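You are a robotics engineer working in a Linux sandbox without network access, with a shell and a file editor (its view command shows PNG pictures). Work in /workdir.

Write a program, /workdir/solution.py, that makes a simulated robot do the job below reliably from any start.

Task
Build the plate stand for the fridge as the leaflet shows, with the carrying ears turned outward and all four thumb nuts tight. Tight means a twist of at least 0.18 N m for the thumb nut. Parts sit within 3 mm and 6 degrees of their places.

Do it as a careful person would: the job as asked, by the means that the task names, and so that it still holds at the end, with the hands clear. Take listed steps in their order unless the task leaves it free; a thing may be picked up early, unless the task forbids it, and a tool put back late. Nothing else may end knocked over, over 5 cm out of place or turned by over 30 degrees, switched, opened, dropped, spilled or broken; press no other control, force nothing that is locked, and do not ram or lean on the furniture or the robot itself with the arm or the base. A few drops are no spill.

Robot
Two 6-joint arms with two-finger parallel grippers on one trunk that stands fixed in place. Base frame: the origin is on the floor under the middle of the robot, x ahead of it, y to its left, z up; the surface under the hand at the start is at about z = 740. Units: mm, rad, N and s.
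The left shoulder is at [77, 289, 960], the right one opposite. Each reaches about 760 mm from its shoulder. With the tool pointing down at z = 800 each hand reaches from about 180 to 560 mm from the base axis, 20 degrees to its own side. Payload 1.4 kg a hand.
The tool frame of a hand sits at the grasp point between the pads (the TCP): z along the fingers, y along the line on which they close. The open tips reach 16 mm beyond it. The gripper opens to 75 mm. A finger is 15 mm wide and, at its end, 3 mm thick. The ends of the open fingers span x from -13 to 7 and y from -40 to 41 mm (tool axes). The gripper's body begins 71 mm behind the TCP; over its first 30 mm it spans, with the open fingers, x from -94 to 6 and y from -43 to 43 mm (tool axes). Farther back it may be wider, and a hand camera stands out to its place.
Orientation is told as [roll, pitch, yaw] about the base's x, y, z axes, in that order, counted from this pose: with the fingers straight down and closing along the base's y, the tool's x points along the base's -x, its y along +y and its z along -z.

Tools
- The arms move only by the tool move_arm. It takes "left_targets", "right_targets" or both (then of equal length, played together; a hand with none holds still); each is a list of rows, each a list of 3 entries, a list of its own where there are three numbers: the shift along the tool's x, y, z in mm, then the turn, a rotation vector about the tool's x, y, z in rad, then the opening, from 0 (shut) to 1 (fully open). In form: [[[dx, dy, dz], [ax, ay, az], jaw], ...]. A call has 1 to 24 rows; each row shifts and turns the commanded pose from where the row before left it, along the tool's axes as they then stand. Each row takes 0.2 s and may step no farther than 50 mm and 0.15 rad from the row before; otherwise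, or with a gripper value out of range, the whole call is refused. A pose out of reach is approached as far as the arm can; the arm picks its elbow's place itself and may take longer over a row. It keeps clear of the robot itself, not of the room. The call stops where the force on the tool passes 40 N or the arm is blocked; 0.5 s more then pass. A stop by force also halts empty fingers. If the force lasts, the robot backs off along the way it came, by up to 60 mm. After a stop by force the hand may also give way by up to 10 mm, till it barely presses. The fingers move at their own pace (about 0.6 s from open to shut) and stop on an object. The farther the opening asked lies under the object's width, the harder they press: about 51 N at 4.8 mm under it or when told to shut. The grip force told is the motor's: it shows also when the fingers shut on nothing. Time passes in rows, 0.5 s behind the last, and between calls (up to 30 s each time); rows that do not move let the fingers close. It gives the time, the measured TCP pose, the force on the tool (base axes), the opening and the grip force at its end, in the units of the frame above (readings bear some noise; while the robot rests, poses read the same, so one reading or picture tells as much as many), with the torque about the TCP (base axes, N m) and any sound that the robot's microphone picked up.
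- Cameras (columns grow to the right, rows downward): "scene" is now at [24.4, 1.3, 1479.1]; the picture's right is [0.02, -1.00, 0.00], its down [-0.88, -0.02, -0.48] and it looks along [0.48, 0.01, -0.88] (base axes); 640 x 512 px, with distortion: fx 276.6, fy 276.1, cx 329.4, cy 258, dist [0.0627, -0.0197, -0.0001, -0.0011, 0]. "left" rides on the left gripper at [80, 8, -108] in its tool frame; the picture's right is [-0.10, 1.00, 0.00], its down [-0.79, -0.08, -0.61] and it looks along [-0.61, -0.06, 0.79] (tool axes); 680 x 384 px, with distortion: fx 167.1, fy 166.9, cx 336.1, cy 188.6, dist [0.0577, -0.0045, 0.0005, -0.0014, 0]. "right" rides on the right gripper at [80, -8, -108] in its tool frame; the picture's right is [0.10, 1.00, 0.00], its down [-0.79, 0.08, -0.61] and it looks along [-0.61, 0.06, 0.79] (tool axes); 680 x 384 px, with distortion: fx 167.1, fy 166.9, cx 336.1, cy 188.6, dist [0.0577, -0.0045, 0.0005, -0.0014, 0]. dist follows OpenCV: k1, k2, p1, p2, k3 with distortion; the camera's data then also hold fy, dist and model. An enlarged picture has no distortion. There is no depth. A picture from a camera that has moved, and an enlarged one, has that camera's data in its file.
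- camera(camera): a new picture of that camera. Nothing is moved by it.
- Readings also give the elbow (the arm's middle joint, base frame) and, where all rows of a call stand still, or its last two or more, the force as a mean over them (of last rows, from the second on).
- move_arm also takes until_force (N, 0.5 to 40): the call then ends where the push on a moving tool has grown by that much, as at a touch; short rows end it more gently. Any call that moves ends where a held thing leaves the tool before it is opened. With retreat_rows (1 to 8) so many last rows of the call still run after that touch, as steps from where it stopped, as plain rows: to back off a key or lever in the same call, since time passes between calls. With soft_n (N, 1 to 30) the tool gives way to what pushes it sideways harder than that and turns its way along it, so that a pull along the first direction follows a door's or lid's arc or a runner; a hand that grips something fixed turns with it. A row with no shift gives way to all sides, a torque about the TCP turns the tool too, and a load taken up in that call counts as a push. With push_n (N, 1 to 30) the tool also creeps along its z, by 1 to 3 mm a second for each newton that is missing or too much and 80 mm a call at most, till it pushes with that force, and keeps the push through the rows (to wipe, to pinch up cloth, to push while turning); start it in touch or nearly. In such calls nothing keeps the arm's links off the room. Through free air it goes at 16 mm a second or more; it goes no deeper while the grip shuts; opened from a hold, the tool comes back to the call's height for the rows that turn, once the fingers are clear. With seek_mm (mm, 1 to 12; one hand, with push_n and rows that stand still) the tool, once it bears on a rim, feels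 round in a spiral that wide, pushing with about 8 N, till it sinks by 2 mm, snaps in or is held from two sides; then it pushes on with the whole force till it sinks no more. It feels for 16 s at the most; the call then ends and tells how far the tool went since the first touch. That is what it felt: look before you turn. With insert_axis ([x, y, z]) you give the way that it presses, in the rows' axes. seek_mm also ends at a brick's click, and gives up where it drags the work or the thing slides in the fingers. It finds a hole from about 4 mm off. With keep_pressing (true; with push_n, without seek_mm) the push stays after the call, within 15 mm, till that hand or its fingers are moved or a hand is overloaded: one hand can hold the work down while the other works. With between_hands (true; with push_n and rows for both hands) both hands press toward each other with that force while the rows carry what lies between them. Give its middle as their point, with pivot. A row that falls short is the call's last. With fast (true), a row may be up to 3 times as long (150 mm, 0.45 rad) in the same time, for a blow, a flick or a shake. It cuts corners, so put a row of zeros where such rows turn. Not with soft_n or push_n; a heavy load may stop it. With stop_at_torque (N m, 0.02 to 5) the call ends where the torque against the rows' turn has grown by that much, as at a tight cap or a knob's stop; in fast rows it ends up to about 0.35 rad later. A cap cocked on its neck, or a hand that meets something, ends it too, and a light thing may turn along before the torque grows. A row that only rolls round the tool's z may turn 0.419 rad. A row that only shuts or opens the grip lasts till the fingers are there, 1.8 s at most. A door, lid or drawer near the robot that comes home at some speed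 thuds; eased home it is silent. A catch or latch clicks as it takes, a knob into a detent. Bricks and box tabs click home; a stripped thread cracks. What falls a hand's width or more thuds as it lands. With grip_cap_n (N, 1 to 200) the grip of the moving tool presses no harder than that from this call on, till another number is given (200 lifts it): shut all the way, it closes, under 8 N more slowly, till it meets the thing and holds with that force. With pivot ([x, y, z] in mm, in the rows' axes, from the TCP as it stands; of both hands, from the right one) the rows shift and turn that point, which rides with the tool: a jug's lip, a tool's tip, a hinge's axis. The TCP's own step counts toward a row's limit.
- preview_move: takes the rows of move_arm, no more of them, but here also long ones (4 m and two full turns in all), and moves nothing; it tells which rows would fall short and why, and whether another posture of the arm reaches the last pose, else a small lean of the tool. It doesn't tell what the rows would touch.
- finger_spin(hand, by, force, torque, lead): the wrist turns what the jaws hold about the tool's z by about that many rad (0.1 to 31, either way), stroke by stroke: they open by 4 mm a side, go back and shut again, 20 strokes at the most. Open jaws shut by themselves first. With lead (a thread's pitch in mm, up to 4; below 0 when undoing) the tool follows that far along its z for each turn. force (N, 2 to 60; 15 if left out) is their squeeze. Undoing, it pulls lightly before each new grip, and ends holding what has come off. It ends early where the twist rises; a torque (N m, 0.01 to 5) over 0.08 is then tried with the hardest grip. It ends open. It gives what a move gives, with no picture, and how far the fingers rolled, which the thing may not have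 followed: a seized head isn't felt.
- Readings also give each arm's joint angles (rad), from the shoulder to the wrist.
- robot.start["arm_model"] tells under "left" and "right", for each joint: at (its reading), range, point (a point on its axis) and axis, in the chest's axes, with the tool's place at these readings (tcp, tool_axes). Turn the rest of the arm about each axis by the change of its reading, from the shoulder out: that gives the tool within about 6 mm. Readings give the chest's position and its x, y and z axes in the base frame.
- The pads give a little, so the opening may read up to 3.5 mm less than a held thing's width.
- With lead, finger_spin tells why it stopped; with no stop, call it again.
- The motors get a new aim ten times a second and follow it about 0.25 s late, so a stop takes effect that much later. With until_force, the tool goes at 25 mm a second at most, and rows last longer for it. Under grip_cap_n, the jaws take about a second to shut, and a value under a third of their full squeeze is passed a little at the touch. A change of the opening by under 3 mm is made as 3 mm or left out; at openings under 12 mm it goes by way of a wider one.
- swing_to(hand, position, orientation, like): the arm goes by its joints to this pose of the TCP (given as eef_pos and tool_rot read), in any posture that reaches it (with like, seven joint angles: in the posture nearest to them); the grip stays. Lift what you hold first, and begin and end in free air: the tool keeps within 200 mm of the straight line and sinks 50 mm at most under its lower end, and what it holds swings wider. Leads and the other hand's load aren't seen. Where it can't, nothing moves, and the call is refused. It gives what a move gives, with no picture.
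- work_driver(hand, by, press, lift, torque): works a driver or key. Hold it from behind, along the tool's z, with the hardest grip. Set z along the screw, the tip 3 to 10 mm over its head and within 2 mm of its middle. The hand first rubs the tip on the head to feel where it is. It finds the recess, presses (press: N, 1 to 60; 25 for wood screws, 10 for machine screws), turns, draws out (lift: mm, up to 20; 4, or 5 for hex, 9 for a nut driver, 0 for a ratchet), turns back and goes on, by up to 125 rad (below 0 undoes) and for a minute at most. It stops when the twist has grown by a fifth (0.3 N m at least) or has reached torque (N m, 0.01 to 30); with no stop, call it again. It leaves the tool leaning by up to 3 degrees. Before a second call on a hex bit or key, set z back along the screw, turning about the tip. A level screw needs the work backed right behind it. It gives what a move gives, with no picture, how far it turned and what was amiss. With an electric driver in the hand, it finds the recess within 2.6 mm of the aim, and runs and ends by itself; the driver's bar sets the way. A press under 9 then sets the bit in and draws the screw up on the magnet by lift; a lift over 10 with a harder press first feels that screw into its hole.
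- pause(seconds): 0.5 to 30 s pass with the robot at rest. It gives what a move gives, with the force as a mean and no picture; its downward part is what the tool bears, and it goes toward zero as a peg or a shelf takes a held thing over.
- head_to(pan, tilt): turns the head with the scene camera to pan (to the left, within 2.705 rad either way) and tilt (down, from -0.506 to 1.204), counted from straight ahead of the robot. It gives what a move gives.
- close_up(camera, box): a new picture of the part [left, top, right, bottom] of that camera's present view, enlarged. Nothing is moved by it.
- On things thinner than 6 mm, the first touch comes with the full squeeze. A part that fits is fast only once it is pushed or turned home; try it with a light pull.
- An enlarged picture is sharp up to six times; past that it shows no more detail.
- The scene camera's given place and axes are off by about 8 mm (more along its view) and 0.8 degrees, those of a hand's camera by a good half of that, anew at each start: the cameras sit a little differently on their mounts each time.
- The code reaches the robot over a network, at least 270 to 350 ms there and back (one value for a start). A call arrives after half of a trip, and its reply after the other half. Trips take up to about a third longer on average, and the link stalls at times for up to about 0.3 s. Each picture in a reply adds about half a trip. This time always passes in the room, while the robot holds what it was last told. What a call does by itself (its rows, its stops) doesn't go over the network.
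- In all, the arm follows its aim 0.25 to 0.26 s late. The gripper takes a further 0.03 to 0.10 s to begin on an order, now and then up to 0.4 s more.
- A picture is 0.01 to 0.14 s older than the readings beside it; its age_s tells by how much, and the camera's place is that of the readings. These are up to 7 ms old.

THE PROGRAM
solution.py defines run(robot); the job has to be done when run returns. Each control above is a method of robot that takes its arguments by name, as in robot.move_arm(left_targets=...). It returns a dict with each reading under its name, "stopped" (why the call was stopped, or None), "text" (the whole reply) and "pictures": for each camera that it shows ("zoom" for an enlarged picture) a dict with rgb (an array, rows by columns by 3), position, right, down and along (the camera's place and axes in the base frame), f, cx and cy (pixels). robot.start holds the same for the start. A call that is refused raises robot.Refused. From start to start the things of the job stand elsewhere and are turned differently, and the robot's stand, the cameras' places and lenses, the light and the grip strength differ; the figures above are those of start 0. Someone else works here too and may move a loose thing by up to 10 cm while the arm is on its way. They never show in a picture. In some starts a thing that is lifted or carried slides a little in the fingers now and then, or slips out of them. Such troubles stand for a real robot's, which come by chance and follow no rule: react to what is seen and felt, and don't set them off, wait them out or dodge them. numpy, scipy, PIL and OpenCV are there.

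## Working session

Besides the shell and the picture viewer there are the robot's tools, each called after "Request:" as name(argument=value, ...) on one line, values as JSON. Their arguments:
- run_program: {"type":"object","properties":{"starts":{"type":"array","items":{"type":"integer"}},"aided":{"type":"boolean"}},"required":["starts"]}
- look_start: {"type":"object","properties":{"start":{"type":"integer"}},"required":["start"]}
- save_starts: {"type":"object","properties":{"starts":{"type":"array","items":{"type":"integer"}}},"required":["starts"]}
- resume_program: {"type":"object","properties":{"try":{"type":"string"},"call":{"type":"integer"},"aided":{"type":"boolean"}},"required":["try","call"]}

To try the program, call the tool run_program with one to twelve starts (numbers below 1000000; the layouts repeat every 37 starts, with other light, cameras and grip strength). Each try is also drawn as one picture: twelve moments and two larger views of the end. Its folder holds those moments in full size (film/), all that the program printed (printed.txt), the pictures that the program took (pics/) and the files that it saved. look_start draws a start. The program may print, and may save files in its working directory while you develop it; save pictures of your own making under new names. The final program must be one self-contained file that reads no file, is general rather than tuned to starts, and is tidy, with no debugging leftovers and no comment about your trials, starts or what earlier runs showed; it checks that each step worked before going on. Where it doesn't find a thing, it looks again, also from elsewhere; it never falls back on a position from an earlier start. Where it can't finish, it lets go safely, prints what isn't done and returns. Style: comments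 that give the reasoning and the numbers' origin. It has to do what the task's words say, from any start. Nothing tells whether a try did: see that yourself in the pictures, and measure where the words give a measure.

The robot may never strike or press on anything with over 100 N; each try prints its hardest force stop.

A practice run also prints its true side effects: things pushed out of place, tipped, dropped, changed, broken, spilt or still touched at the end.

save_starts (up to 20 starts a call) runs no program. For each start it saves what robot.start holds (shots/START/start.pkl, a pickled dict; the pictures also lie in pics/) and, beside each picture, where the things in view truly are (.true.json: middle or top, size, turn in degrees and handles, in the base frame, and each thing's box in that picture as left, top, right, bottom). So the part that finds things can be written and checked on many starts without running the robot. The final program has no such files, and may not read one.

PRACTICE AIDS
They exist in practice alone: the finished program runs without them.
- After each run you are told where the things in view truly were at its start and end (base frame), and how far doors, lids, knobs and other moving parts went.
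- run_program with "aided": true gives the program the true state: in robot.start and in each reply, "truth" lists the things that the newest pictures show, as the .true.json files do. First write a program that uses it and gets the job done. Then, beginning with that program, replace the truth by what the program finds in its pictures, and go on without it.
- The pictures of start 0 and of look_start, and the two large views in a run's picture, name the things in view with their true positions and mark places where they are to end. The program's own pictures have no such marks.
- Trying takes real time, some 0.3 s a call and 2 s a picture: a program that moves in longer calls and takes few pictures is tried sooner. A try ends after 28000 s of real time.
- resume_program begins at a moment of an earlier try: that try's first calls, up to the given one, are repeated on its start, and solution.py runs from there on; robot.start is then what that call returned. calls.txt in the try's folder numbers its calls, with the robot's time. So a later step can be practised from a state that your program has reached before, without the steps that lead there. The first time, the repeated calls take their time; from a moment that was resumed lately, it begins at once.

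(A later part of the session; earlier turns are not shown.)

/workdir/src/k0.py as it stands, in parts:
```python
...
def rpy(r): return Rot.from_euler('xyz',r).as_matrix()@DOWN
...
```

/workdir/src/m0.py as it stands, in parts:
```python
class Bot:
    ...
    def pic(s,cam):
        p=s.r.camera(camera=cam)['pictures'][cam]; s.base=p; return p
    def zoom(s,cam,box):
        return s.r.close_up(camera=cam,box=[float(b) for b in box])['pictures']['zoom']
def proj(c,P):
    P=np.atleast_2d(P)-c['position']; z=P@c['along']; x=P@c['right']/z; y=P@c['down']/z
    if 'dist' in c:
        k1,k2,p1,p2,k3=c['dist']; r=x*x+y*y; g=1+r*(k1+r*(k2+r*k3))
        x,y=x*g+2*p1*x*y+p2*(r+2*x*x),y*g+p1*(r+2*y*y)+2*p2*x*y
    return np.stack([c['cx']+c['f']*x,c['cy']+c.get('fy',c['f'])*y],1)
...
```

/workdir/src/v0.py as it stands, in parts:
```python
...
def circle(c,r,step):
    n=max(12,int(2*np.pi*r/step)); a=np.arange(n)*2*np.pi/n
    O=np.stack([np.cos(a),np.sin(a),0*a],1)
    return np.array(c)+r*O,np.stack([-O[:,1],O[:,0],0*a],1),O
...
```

View /workdir/tmp/a.png

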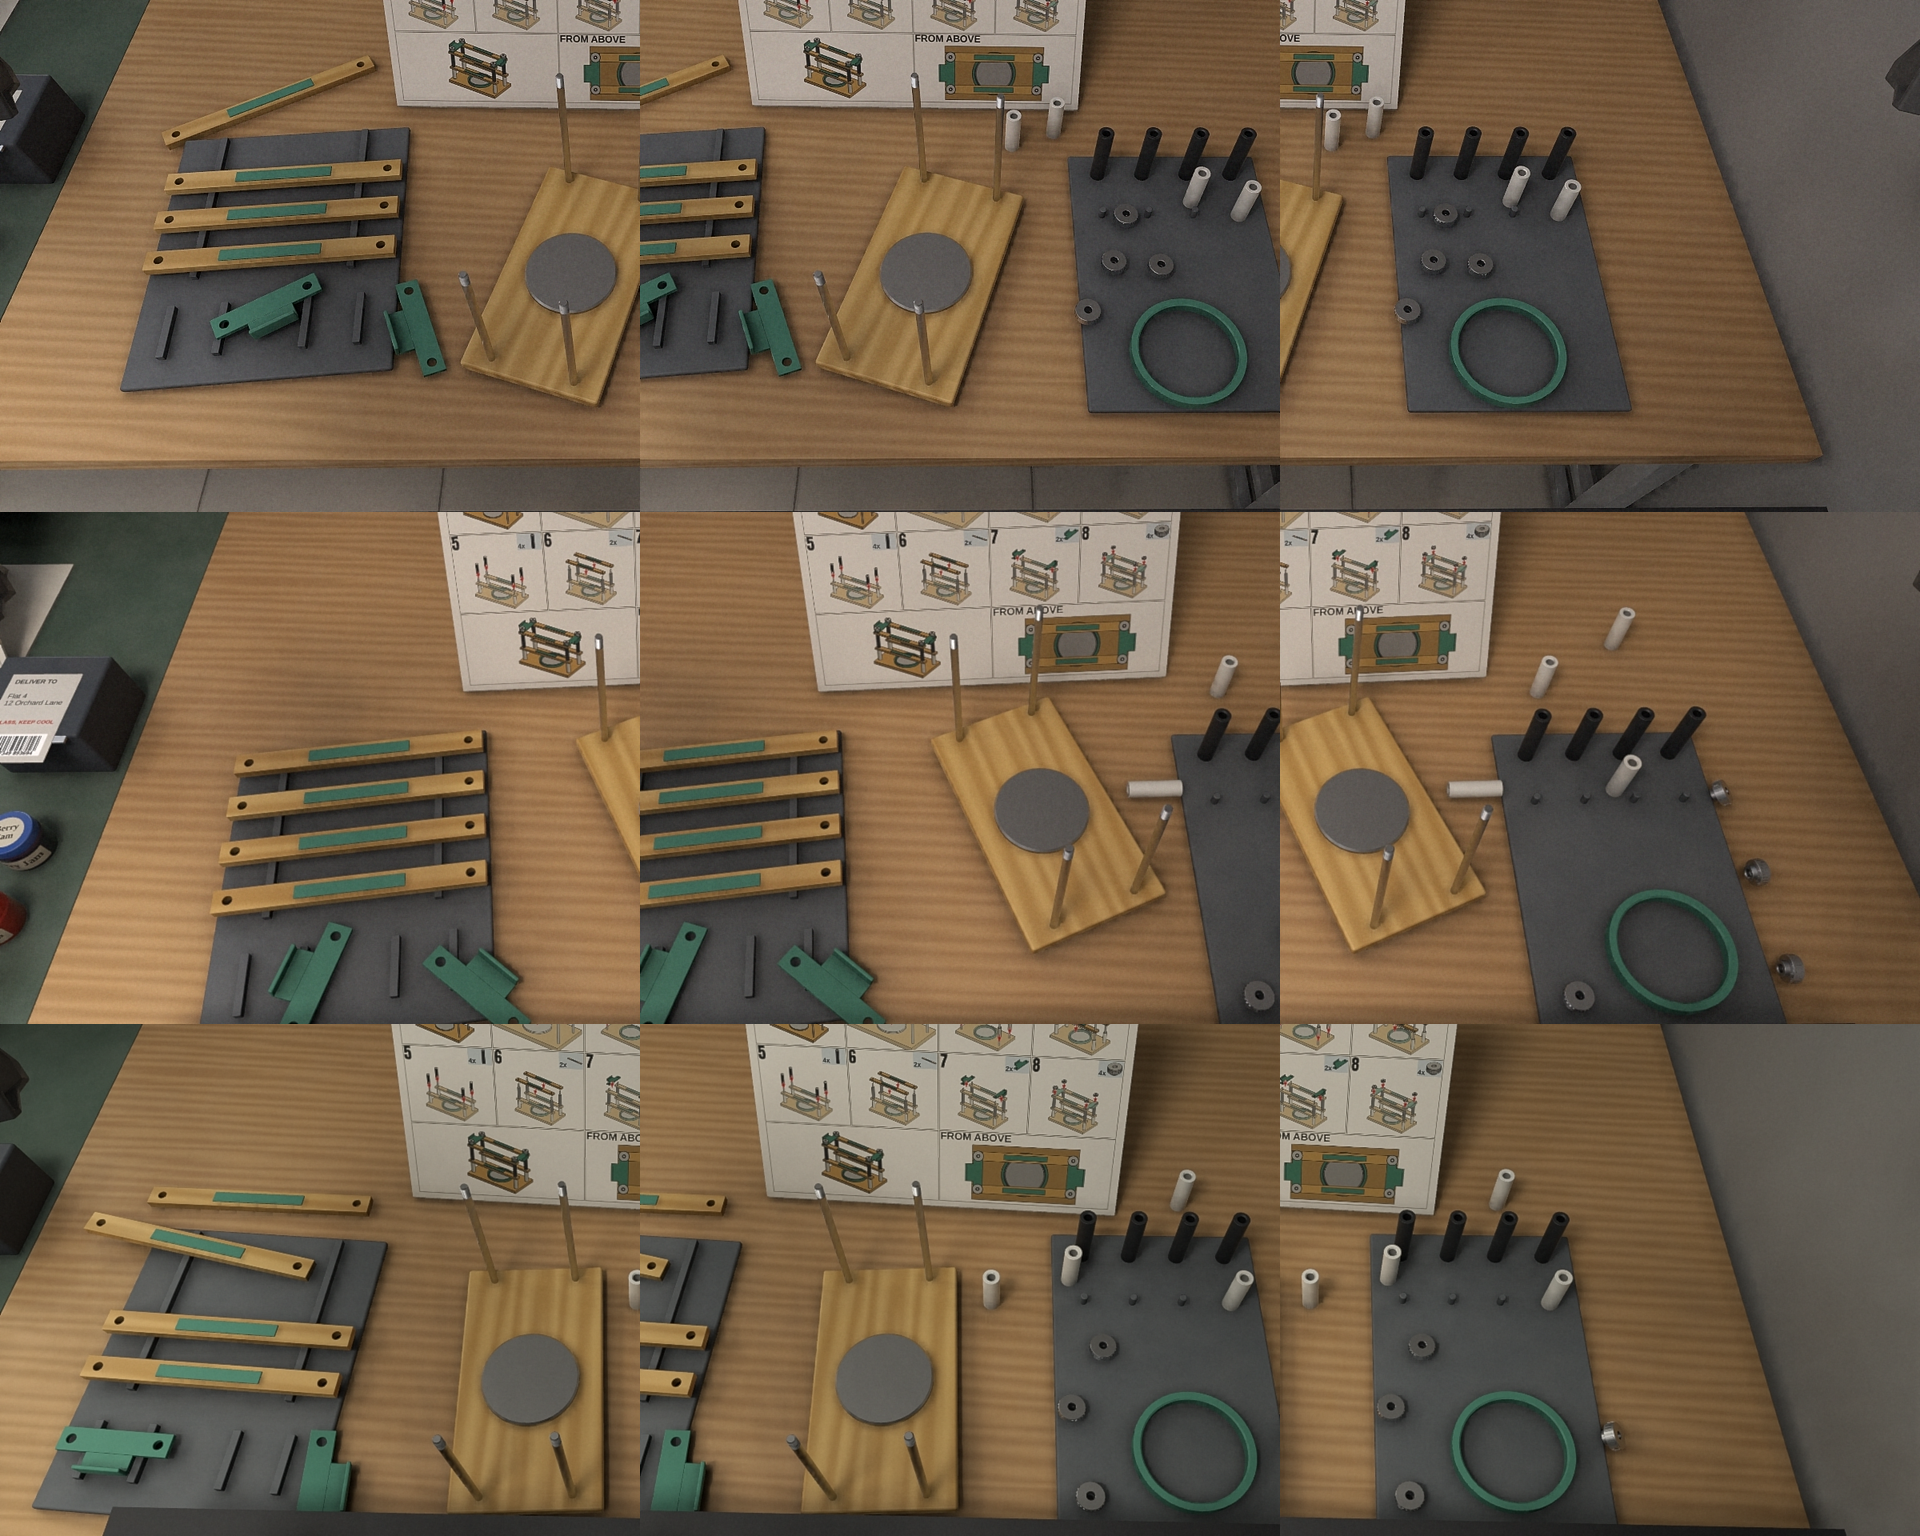

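```bash
cd /workdir; python3 - <<'E'
from PIL import Image
import glob
M=Image.new('RGB',(5*400,4*360))
for s in range(20):
    f=sorted(glob.glob(f'runs/00{4 if s<10 else 8}_start{s}/pics/*zoom.png'))[-1]
    M.paste(Image.open(f).crop((80,152,480+80,512)).resize((400,360)) if 0 else Image.open(f).crop((60 if s not in (14,) else 160,152,460 if s not in (14,) else 560,512)),(s%5*400,s//5*360))
M.save('tmp/a.png')
a=[Image.open(glob.glob(f'runs/008_start{s}/pics/007_scene.png')[0]) for s in (19,14)]
M=Image.new('RGB',(1280,512)); M.paste(a[0],(0,0)); M.paste(a[1],(640,0)); M.resize((1920,768),Image.BICUBIC).save('tmp/b.png')
E
```

```text
(no output)
```

View /workdir/tmp/a.png

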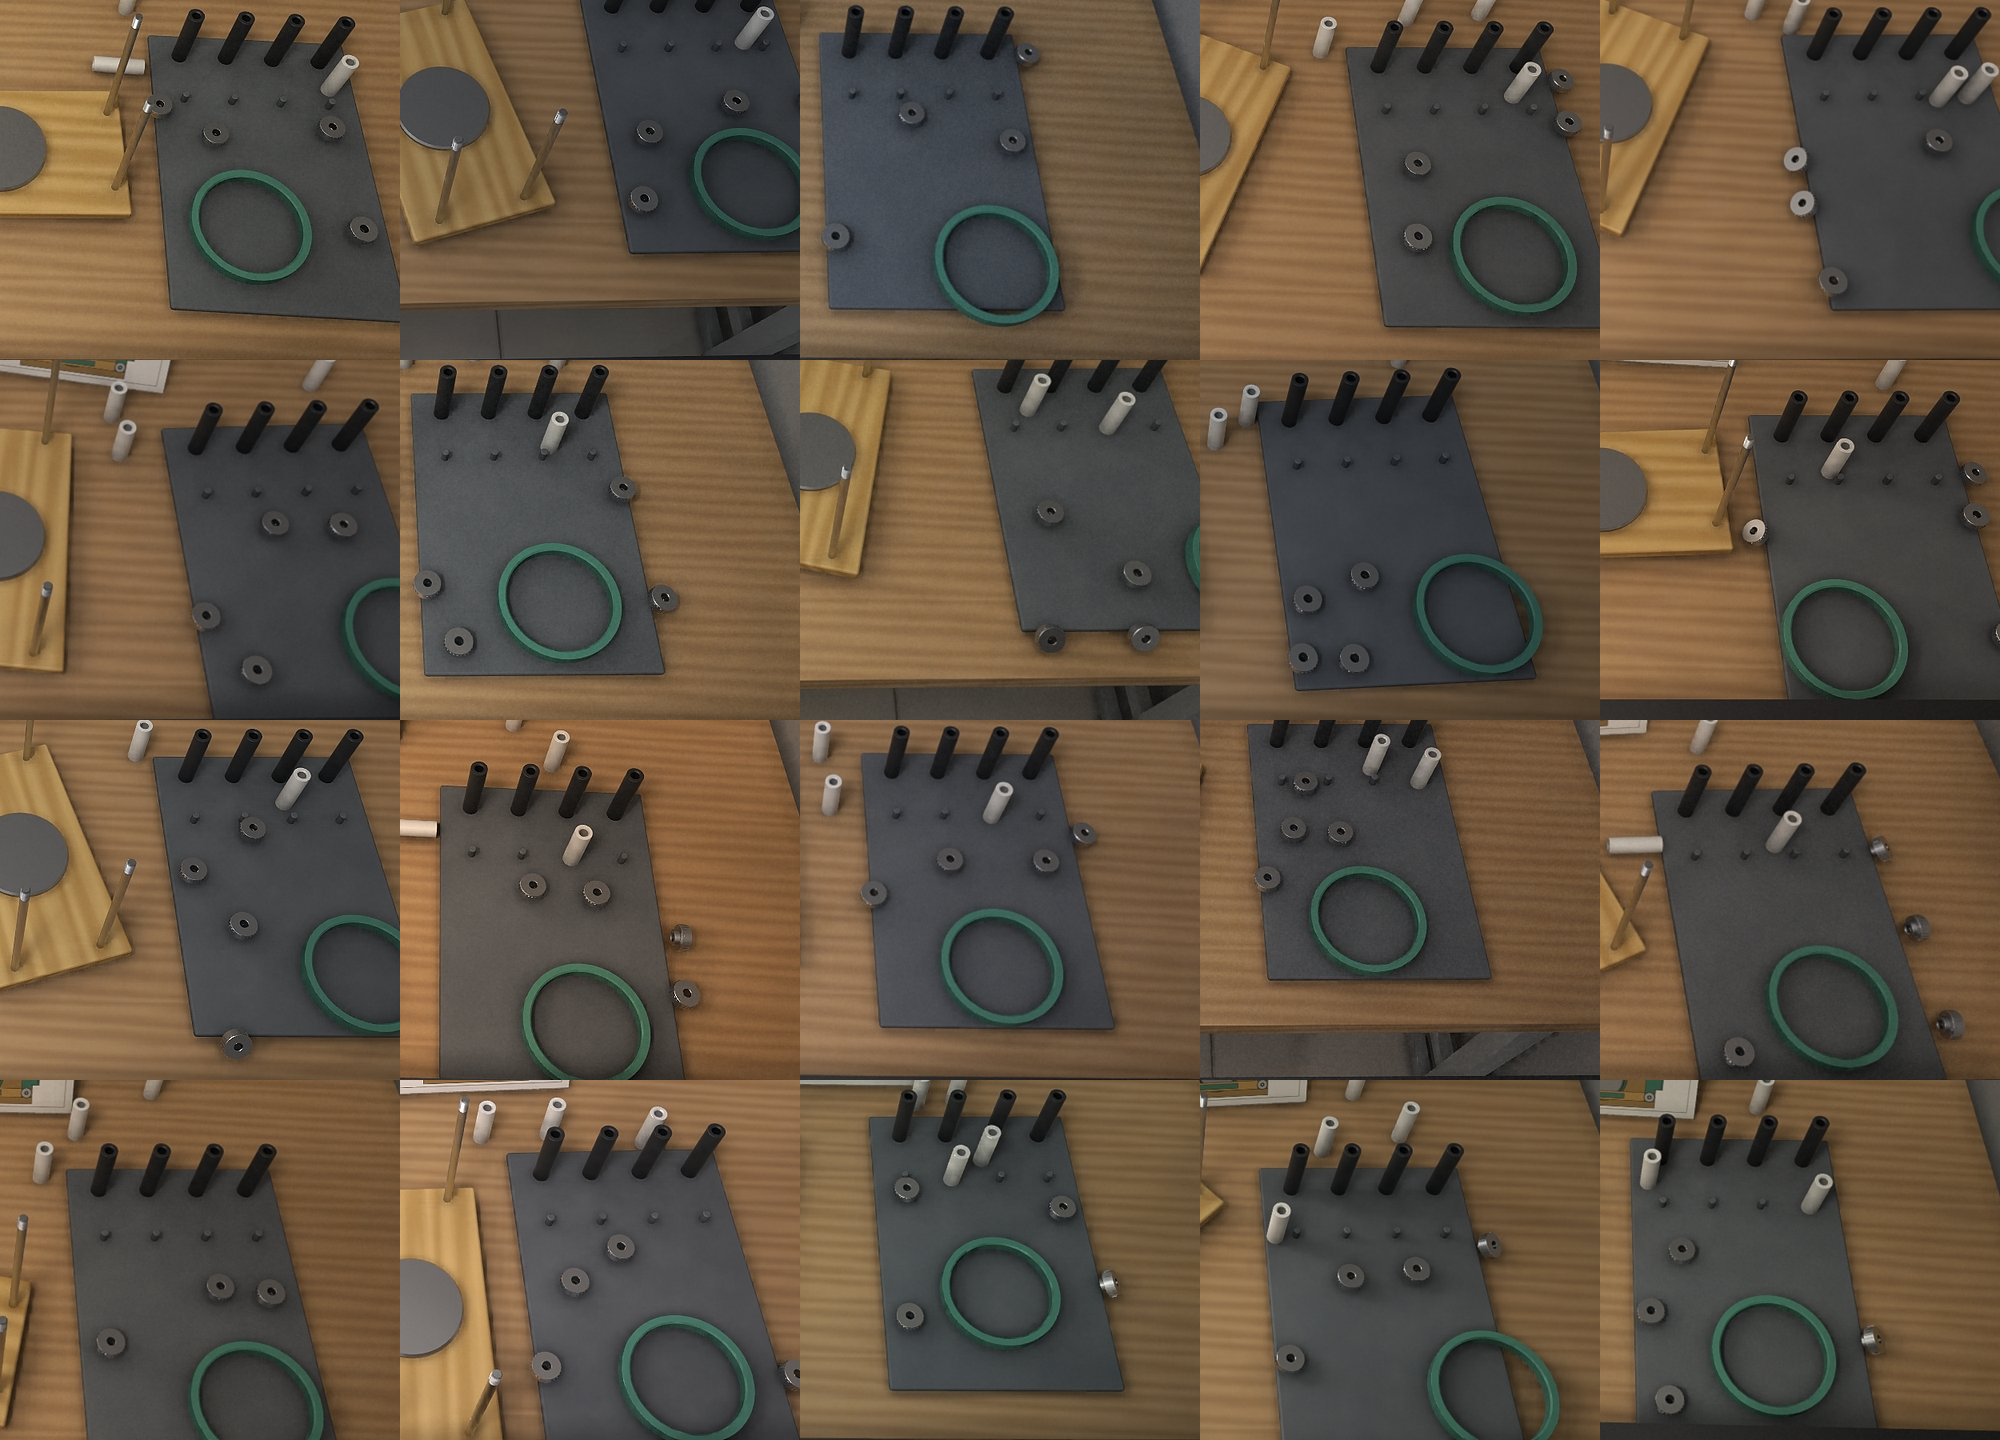

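View /workdir/tmp/b.png

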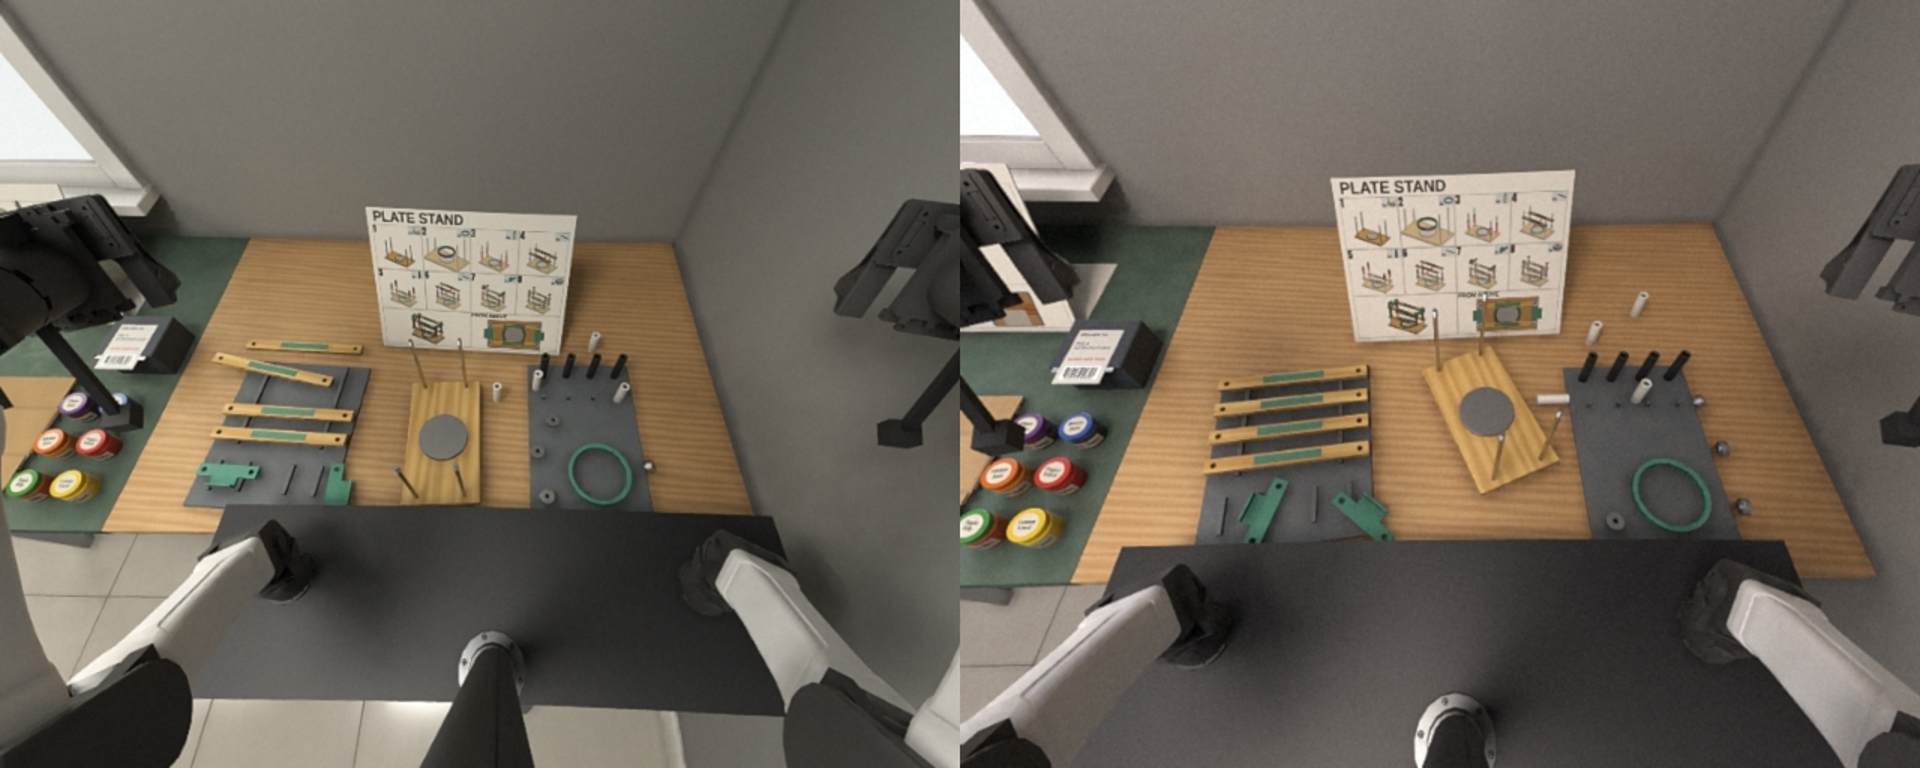

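```bash
cd /workdir; cat > t_fing.py <<'E'
for f in('k0','m0','v0'): exec(open(f'src/{f}.py').read())
ims=[]
for st in (0,37):
  L=pickle.load(open(f'runs/005_start{st}/log.pkl','rb'))
  for l in L:
    if l[0]=='rightjaw' or (l[0]=='leftjaw' and st==37):
        side=l[0][:-3]; last=l[1]; pic=l[2]; p=np.array(last[side+'_eef_pos']);R=rpy(last[side+'_tool_rot']); o=last[side+'_opening']/2
        im=np.clip((pic['rgb']/255.)**.6*255,0,255).astype(np.uint8)[...,::-1].copy()
        for s in(1,-1):
            for P in([7,s*o,16],[7,s*o,0],[7,s*o,-20],[7,s*o,-40],[7,s*o,-55],[7,s*(o+28),-55],[-5,s*o,16]):
                u=proj(pic,p+R@P)[0]; cv2.circle(im,tuple(u.astype(int)),2,(0,0,255),-1)
        ims.append(im); print(l[0],2*o,pic['f'])
ims=[ims[i] for i in(0,2,3,4,6,7)]
cv2.imwrite('tmp/a.png',np.vstack([np.hstack(ims[i:i+3]) for i in (0,3)]))
E
python3 t_fing.py
```

```text
rightjaw 74.9 571.8
rightjaw 37.8 571.8
rightjaw 17.9 571.8
rightjaw 0.0 571.8
leftjaw 75.0 571.8
leftjaw 38.0 571.8
leftjaw 18.0 571.8
leftjaw 0.0 571.8
rightjaw 75.0 571.8
rightjaw 38.0 571.8
rightjaw 18.0 571.8
rightjaw 0.0 571.8
```

View /workdir/tmp/a.png

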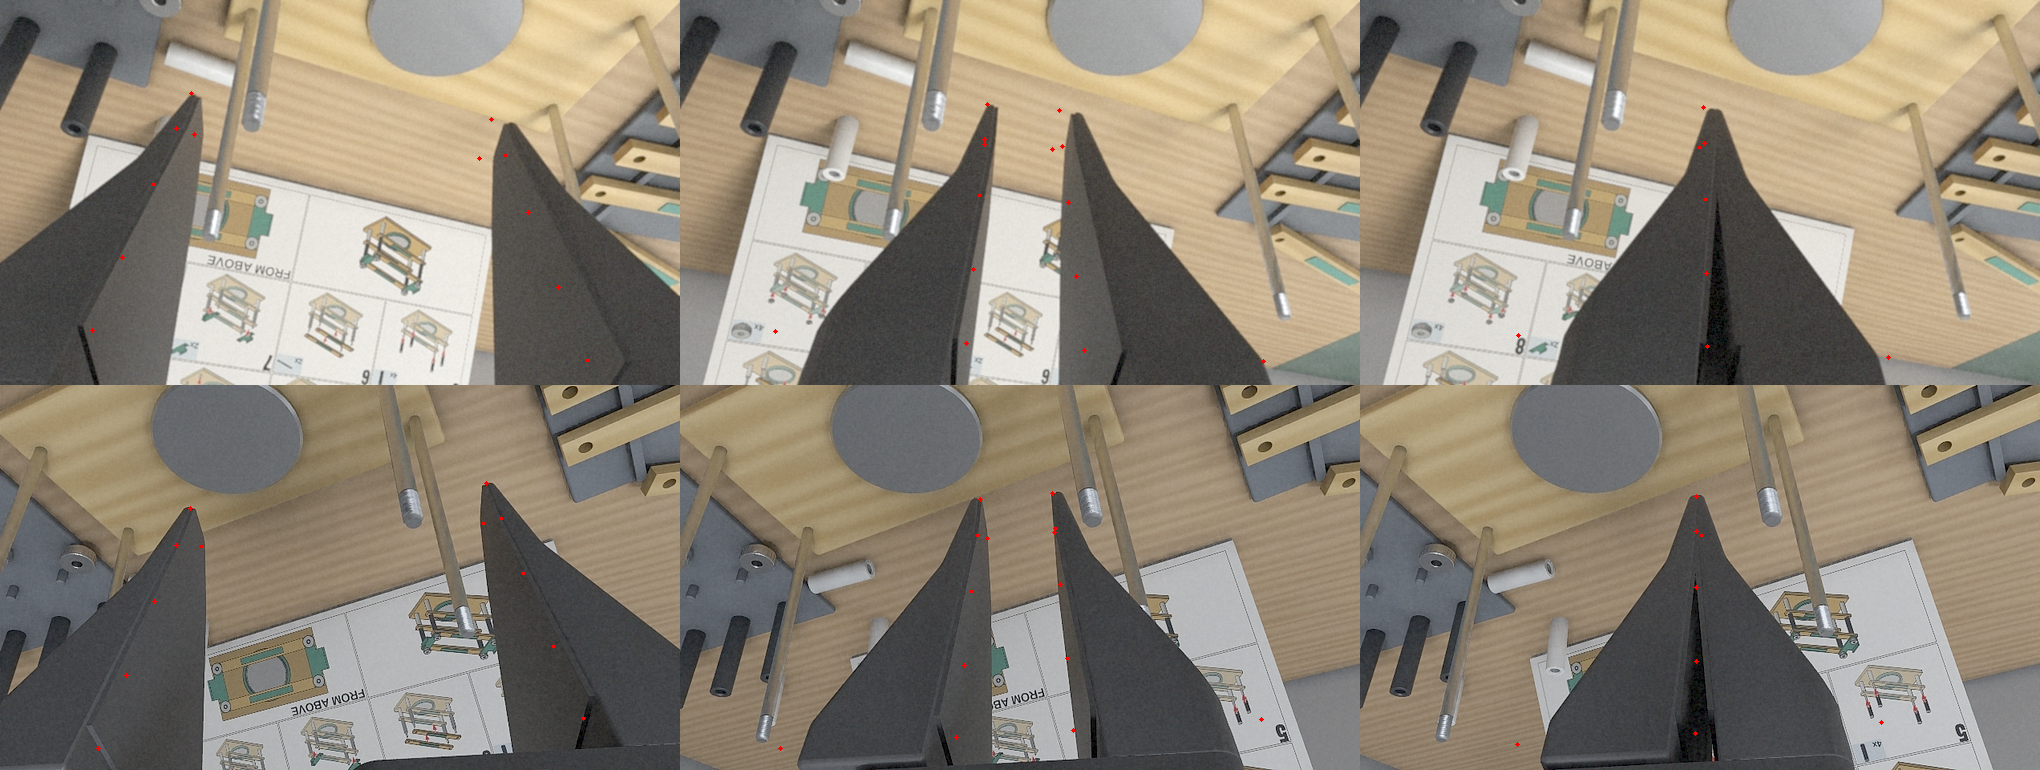

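```bash
cd /workdir; cat > data.py <<'E'
import json,glob,pickle,numpy as np
from PIL import Image
def loadpic(f):
    j={k:(np.array(v) if isinstance(v,list) else v) for k,v in json.load(open(f[:-4]+'.json')).items()}; j['rgb']=np.array(Image.open(f).convert('RGB')); return j
def tiles(s): return [loadpic(f) for f in sorted(glob.glob(f'/workdir/runs/00{4 if s<10 else 8}_start{s}/pics/*zoom.png'))]
def truth(s):
    seen=[]
    T=[t for c in ['scene','left','right'] for t in json.load(open(f'/workdir/shots/{s}/pics/000_{c}.true.json'))['things']]
    if s>=10: T+=pickle.load(open(f'/workdir/runs/008_start{s}/log.pkl','rb'))['truth']
    for t in T:
        if not any(u['name']==t['name'] and np.linalg.norm(np.array(u['centre'])-t['centre'])<5 for u in seen): seen.append(t)
    return seen
E
cat > t_col.py <<'E'
from data import *
import cv2
np.set_printoptions(precision=2,suppress=True,linewidth=170)
for s in (11,14,17,19,12): print(s,[(t['name'][:5],t['centre'],t['yaw'],t['tilt']) for t in truth(s) if t['name']=='thumb nut'])
print(set(t['name'] for s in range(20) for t in truth(s)))
ims=[]
for s in (2,8,11,17):
    row=[]
    for p in tiles(s)[1:2]:
        im=cv2.GaussianBlur(p['rgb'].astype(np.float32),(0,0),1)+4; L=np.log(im)
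        a=L[...,0]-L[...,1]; b=L[...,1]-L[...,2]; l=L.mean(2)
        w=(a>.12)&(b>.2); ref=[np.median(x[w]) for x in(a,b,l)]; print(s,np.array(ref))
        row=[p['rgb'][...,::-1]]+[cv2.applyColorMap(np.clip(128+(x-r)*k,0,255).astype(np.uint8),cv2.COLORMAP_TURBO) for x,r,k in zip((a,b,l),ref,(200,200,70))]
    ims.append(np.hstack(row))
cv2.imwrite('tmp/a.png',cv2.resize(np.vstack(ims),None,fx=.7,fy=.7,interpolation=cv2.INTER_AREA))
E
python3 t_col.py
```

```text
11 []
14 []
17 []
19 []
12 []
{'carrying ear', 'plate bar', 'plate stand base', 'long sleeve', 'thumb nut', 'plate ring', 'short sleeve'}
2 [0.19 0.28 4.6 ]
8 [0.22 0.32 4.5 ]
11 [0.34 0.46 4.66]
17 [0.2  0.37 4.68]
```

View /workdir/tmp/a.png

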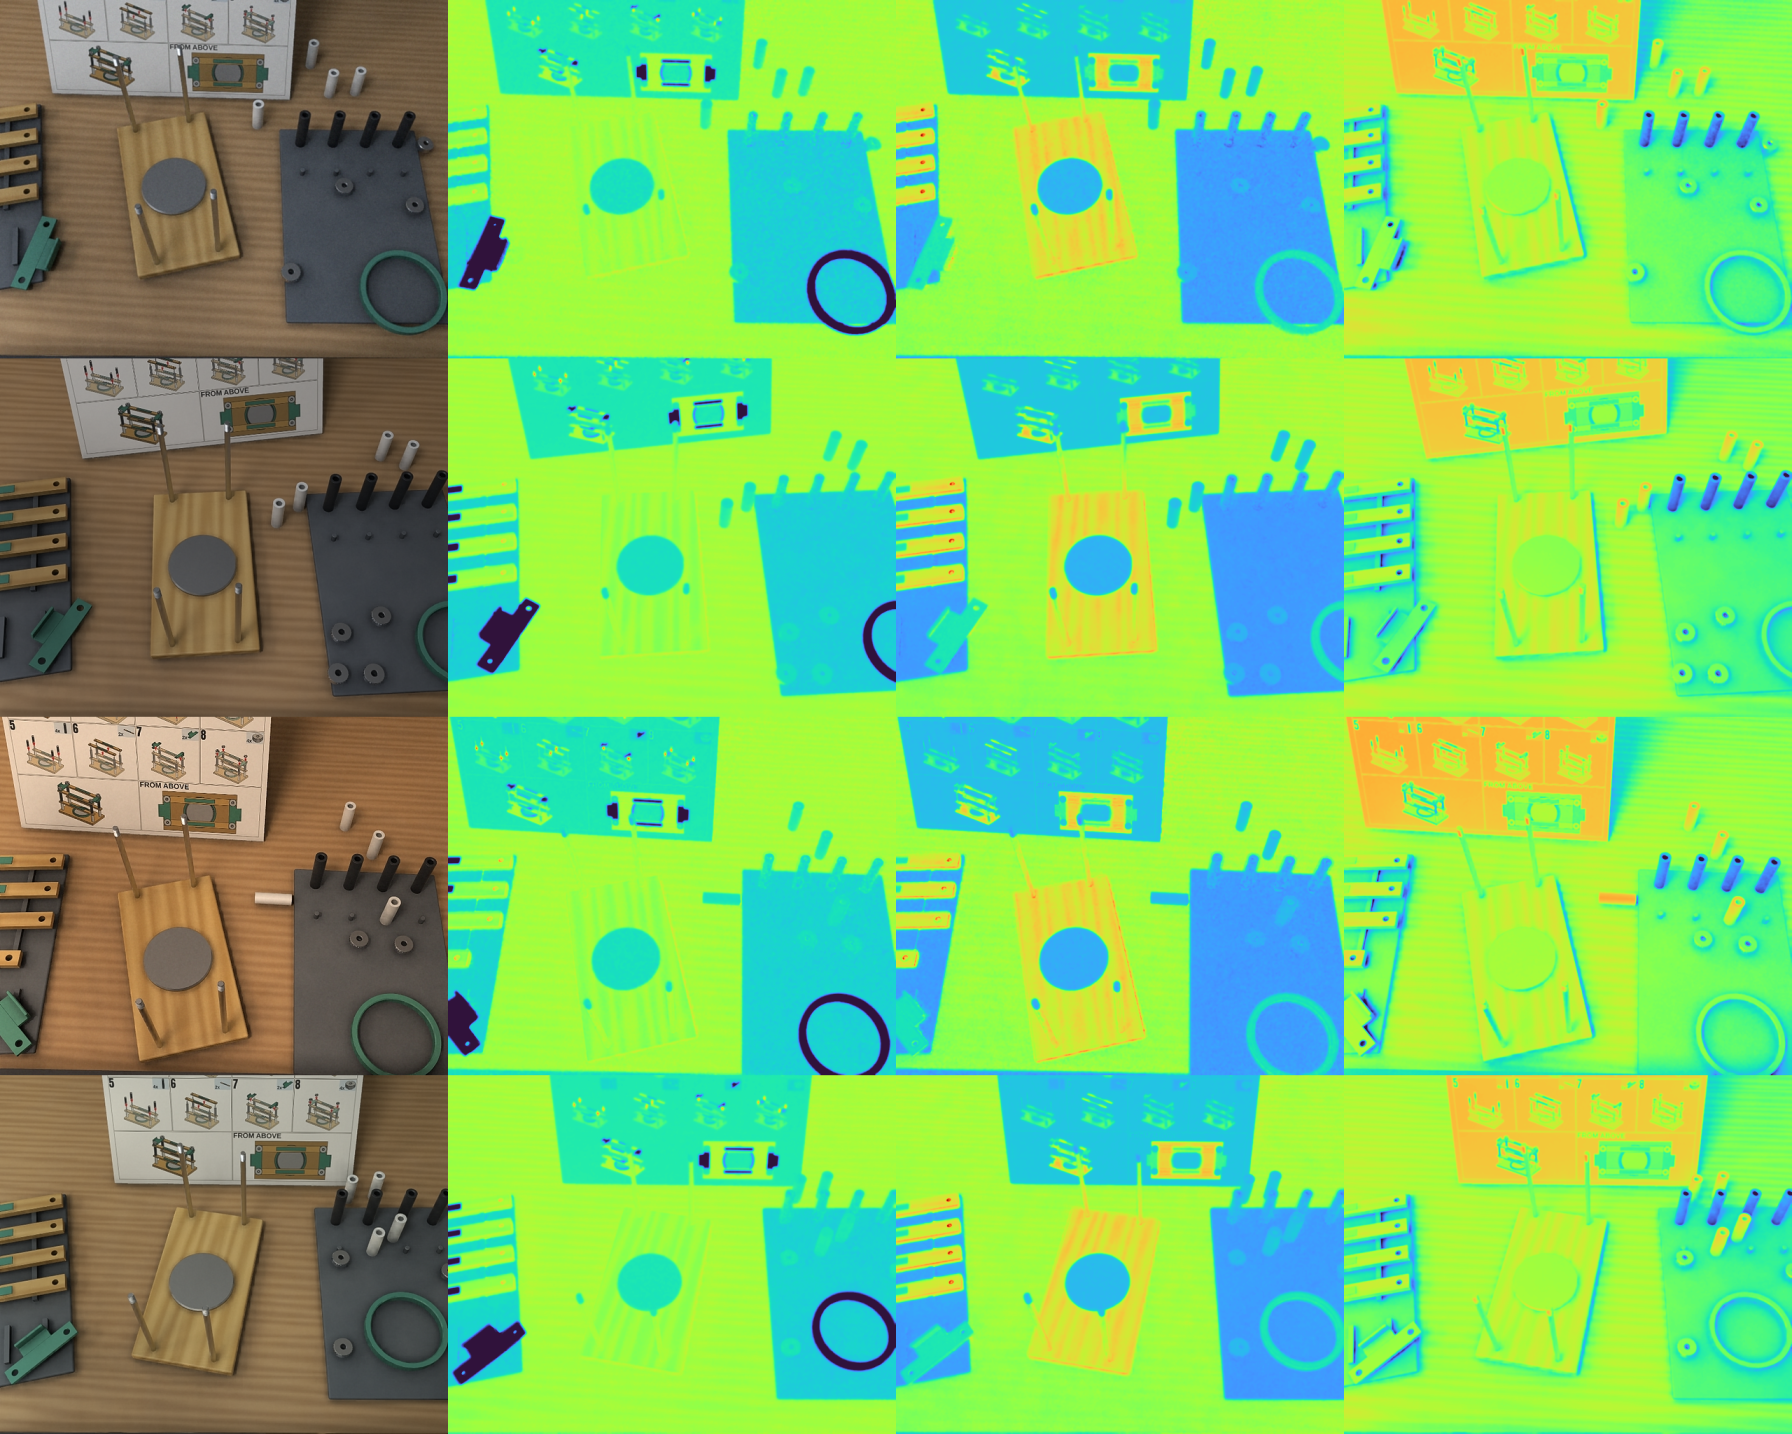

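```bash
cd /workdir; cat > t_col2.py <<'E'
from data import *
import cv2
for f in('k0','m0'): exec(open(f'src/{f}.py').read())
np.set_printoptions(precision=2,suppress=True,linewidth=170)
def abl(p):
    L=np.log(cv2.GaussianBlur(p['rgb'].astype(np.float32),(0,0),1)+4); return np.stack([L[...,0]-L[...,1],L[...,1]-L[...,2],L.mean(2)],2)
def ref(F): w=(F[...,0]>.12)&(F[...,1]>.2); return np.median(F[w],0)
for st in(74,111): print(st,np.array([ref(abl(l[2])) for l in pickle.load(open(f'runs/006_start{st}/log.pkl','rb'))]).T)
print(np.array([ref(abl(l[2])) for l in pickle.load(open(f'runs/005_start9/log.pkl','rb'))[1:30]]).T)
print(np.array([[ref(abl(p)) for p in tiles(s)] for s in range(20)]).reshape(20,9))
# clusters
from scipy.cluster.vq import kmeans2
X=[]
for s in range(20):
    p=tiles(s)[1]; F=abl(p); X.append((F-ref(F)).reshape(-1,3)[::37])
X=np.concatenate(X); c,lab=kmeans2(X*[1,1,.3],14,minit='++',seed=1)
for k in np.argsort(c[:,0]): print((lab==k).sum(),X[lab==k].mean(0),X[lab==k].std(0))
E
python3 t_col2.py
```

```text
74 [[0.23 0.22 0.21 0.23 0.23 0.23 0.24 0.23 0.24 0.24 0.23]
 [0.44 0.42 0.42 0.46 0.45 0.45 0.46 0.47 0.46 0.47 0.47]
 [4.74 4.51 4.78 4.69 4.65 4.56 4.63 4.62 4.56 4.7  4.68]]
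111 [[0.2  0.2  0.21 0.21 0.2  0.22 0.22 0.22 0.22 0.22 0.21 0.22 0.21]
 [0.27 0.25 0.26 0.25 0.22 0.28 0.28 0.28 0.28 0.29 0.27 0.28 0.27]
 [4.72 4.57 4.63 4.48 4.55 4.35 4.36 4.17 4.52 4.39 4.61 4.34 4.61]]
[[0.27 0.27 0.27 0.27 0.26 0.26 0.27 0.26 0.26 0.27 0.26 0.26 0.26 0.27 0.26 0.26 0.27 0.26 0.26 0.26 0.27 0.26 0.26 0.26 0.27 0.26 0.26 0.26 0.27]
 [0.38 0.38 0.39 0.38 0.38 0.38 0.38 0.38 0.37 0.38 0.37 0.37 0.37 0.38 0.37 0.38 0.38 0.37 0.38 0.38 0.38 0.38 0.38 0.38 0.38 0.38 0.38 0.38 0.39]
 [4.71 4.58 4.57 4.55 4.56 4.68 4.57 4.61 4.56 4.65 4.6  4.67 4.57 4.56 4.66 4.66 4.65 4.63 4.67 4.66 4.59 4.67 4.67 4.71 4.59 4.6  4.64 4.63 4.53]]
[[0.24 0.38 4.79 0.25 0.4  4.73 0.26 0.41 4.57]
 [0.21 0.3  4.67 0.22 0.32 4.57 0.23 0.33 4.38]
 [0.19 0.28 4.67 0.19 0.28 4.6  0.19 0.28 4.49]
 [0.26 0.37 4.76 0.27 0.38 4.66 0.28 0.39 4.49]
 [0.27 0.37 4.73 0.27 0.37 4.64 0.28 0.38 4.49]
 [0.25 0.35 4.7  0.26 0.36 4.59 0.26 0.36 4.45]
 [0.23 0.36 4.75 0.24 0.36 4.68 0.25 0.37 4.6 ]
 [0.23 0.37 4.75 0.24 0.39 4.68 0.24 0.39 4.49]
 [0.22 0.31 4.57 0.22 0.32 4.5  0.23 0.32 4.36]
 [0.28 0.39 4.74 0.29 0.41 4.64 0.3  0.42 4.43]
 [0.23 0.34 4.81 0.25 0.35 4.71 0.25 0.36 4.55]
 [0.33 0.45 4.77 0.34 0.46 4.66 0.34 0.46 4.58]
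 [0.25 0.32 4.75 0.25 0.32 4.66 0.25 0.33 4.52]
 [0.25 0.35 4.64 0.27 0.37 4.57 0.28 0.37 4.45]
 [0.27 0.38 4.73 0.28 0.39 4.63 0.29 0.4  4.5 ]
 [0.27 0.39 4.7  0.28 0.42 4.62 0.29 0.42 4.46]
 [0.25 0.34 4.92 0.26 0.35 4.83 0.27 0.36 4.66]
 [0.19 0.36 4.76 0.2  0.37 4.68 0.21 0.37 4.48]
 [0.21 0.35 4.79 0.23 0.38 4.7  0.24 0.39 4.44]
 [0.24 0.39 4.65 0.25 0.4  4.58 0.25 0.41 4.44]]
5108 [-0.67 -0.2  -0.28] [0.08 0.04 0.23]
16254 [-0.26 -0.37 -0.5 ] [0.03 0.02 0.11]
16826 [-0.26 -0.37 -0.24] [0.02 0.02 0.09]
3203 [-0.24 -0.34 -1.12] [0.06 0.05 0.25]
19962 [-0.2  -0.3   0.48] [0.01 0.01 0.08]
5369 [-0.19 -0.27  0.05] [0.04 0.04 0.14]
3298 [-0.17 -0.24 -0.46] [0.05 0.05 0.19]
3784 [-0.12 -0.12 -0.08] [0.07 0.05 0.2 ]
15069 [-0.02  0.11  0.12] [0.02 0.03 0.09]
4387 [-0.02 -0.01 -0.62] [0.04 0.06 0.19]
23627 [-0.01 -0.02  0.1 ] [0.02 0.02 0.06]
20188 [ 0.    0.   -0.21] [0.02 0.03 0.08]
36044 [ 0.01 -0.   -0.01] [0.01 0.02 0.05]
4021 [ 0.02  0.15 -0.32] [0.02 0.05 0.19]
```

```bash
cd /workdir; python3 - <<'E'
from PIL import Image
import glob
M=Image.new('RGB',(6*300,2*300))
for i,(s,x,y) in enumerate([(14,440,281),(14,477,360),(14,510,455),(19,333,412),(17,368,356),(18,349,318),(11,341,368),(2,288,204),(12,345,264),(10,297,477),(7,309,431),(9,214,323)]):
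    f=sorted(glob.glob(f'runs/00{4 if s<10 else 8}_start{s}/pics/*zoom.png'))[-1]
    M.paste(Image.open(f).crop((x-25,y-25,x+25,y+25)).resize((300,300),Image.BICUBIC),(i%6*300,i//6*300))
M.save('tmp/a.png')
E
```

```text
(no output)
```

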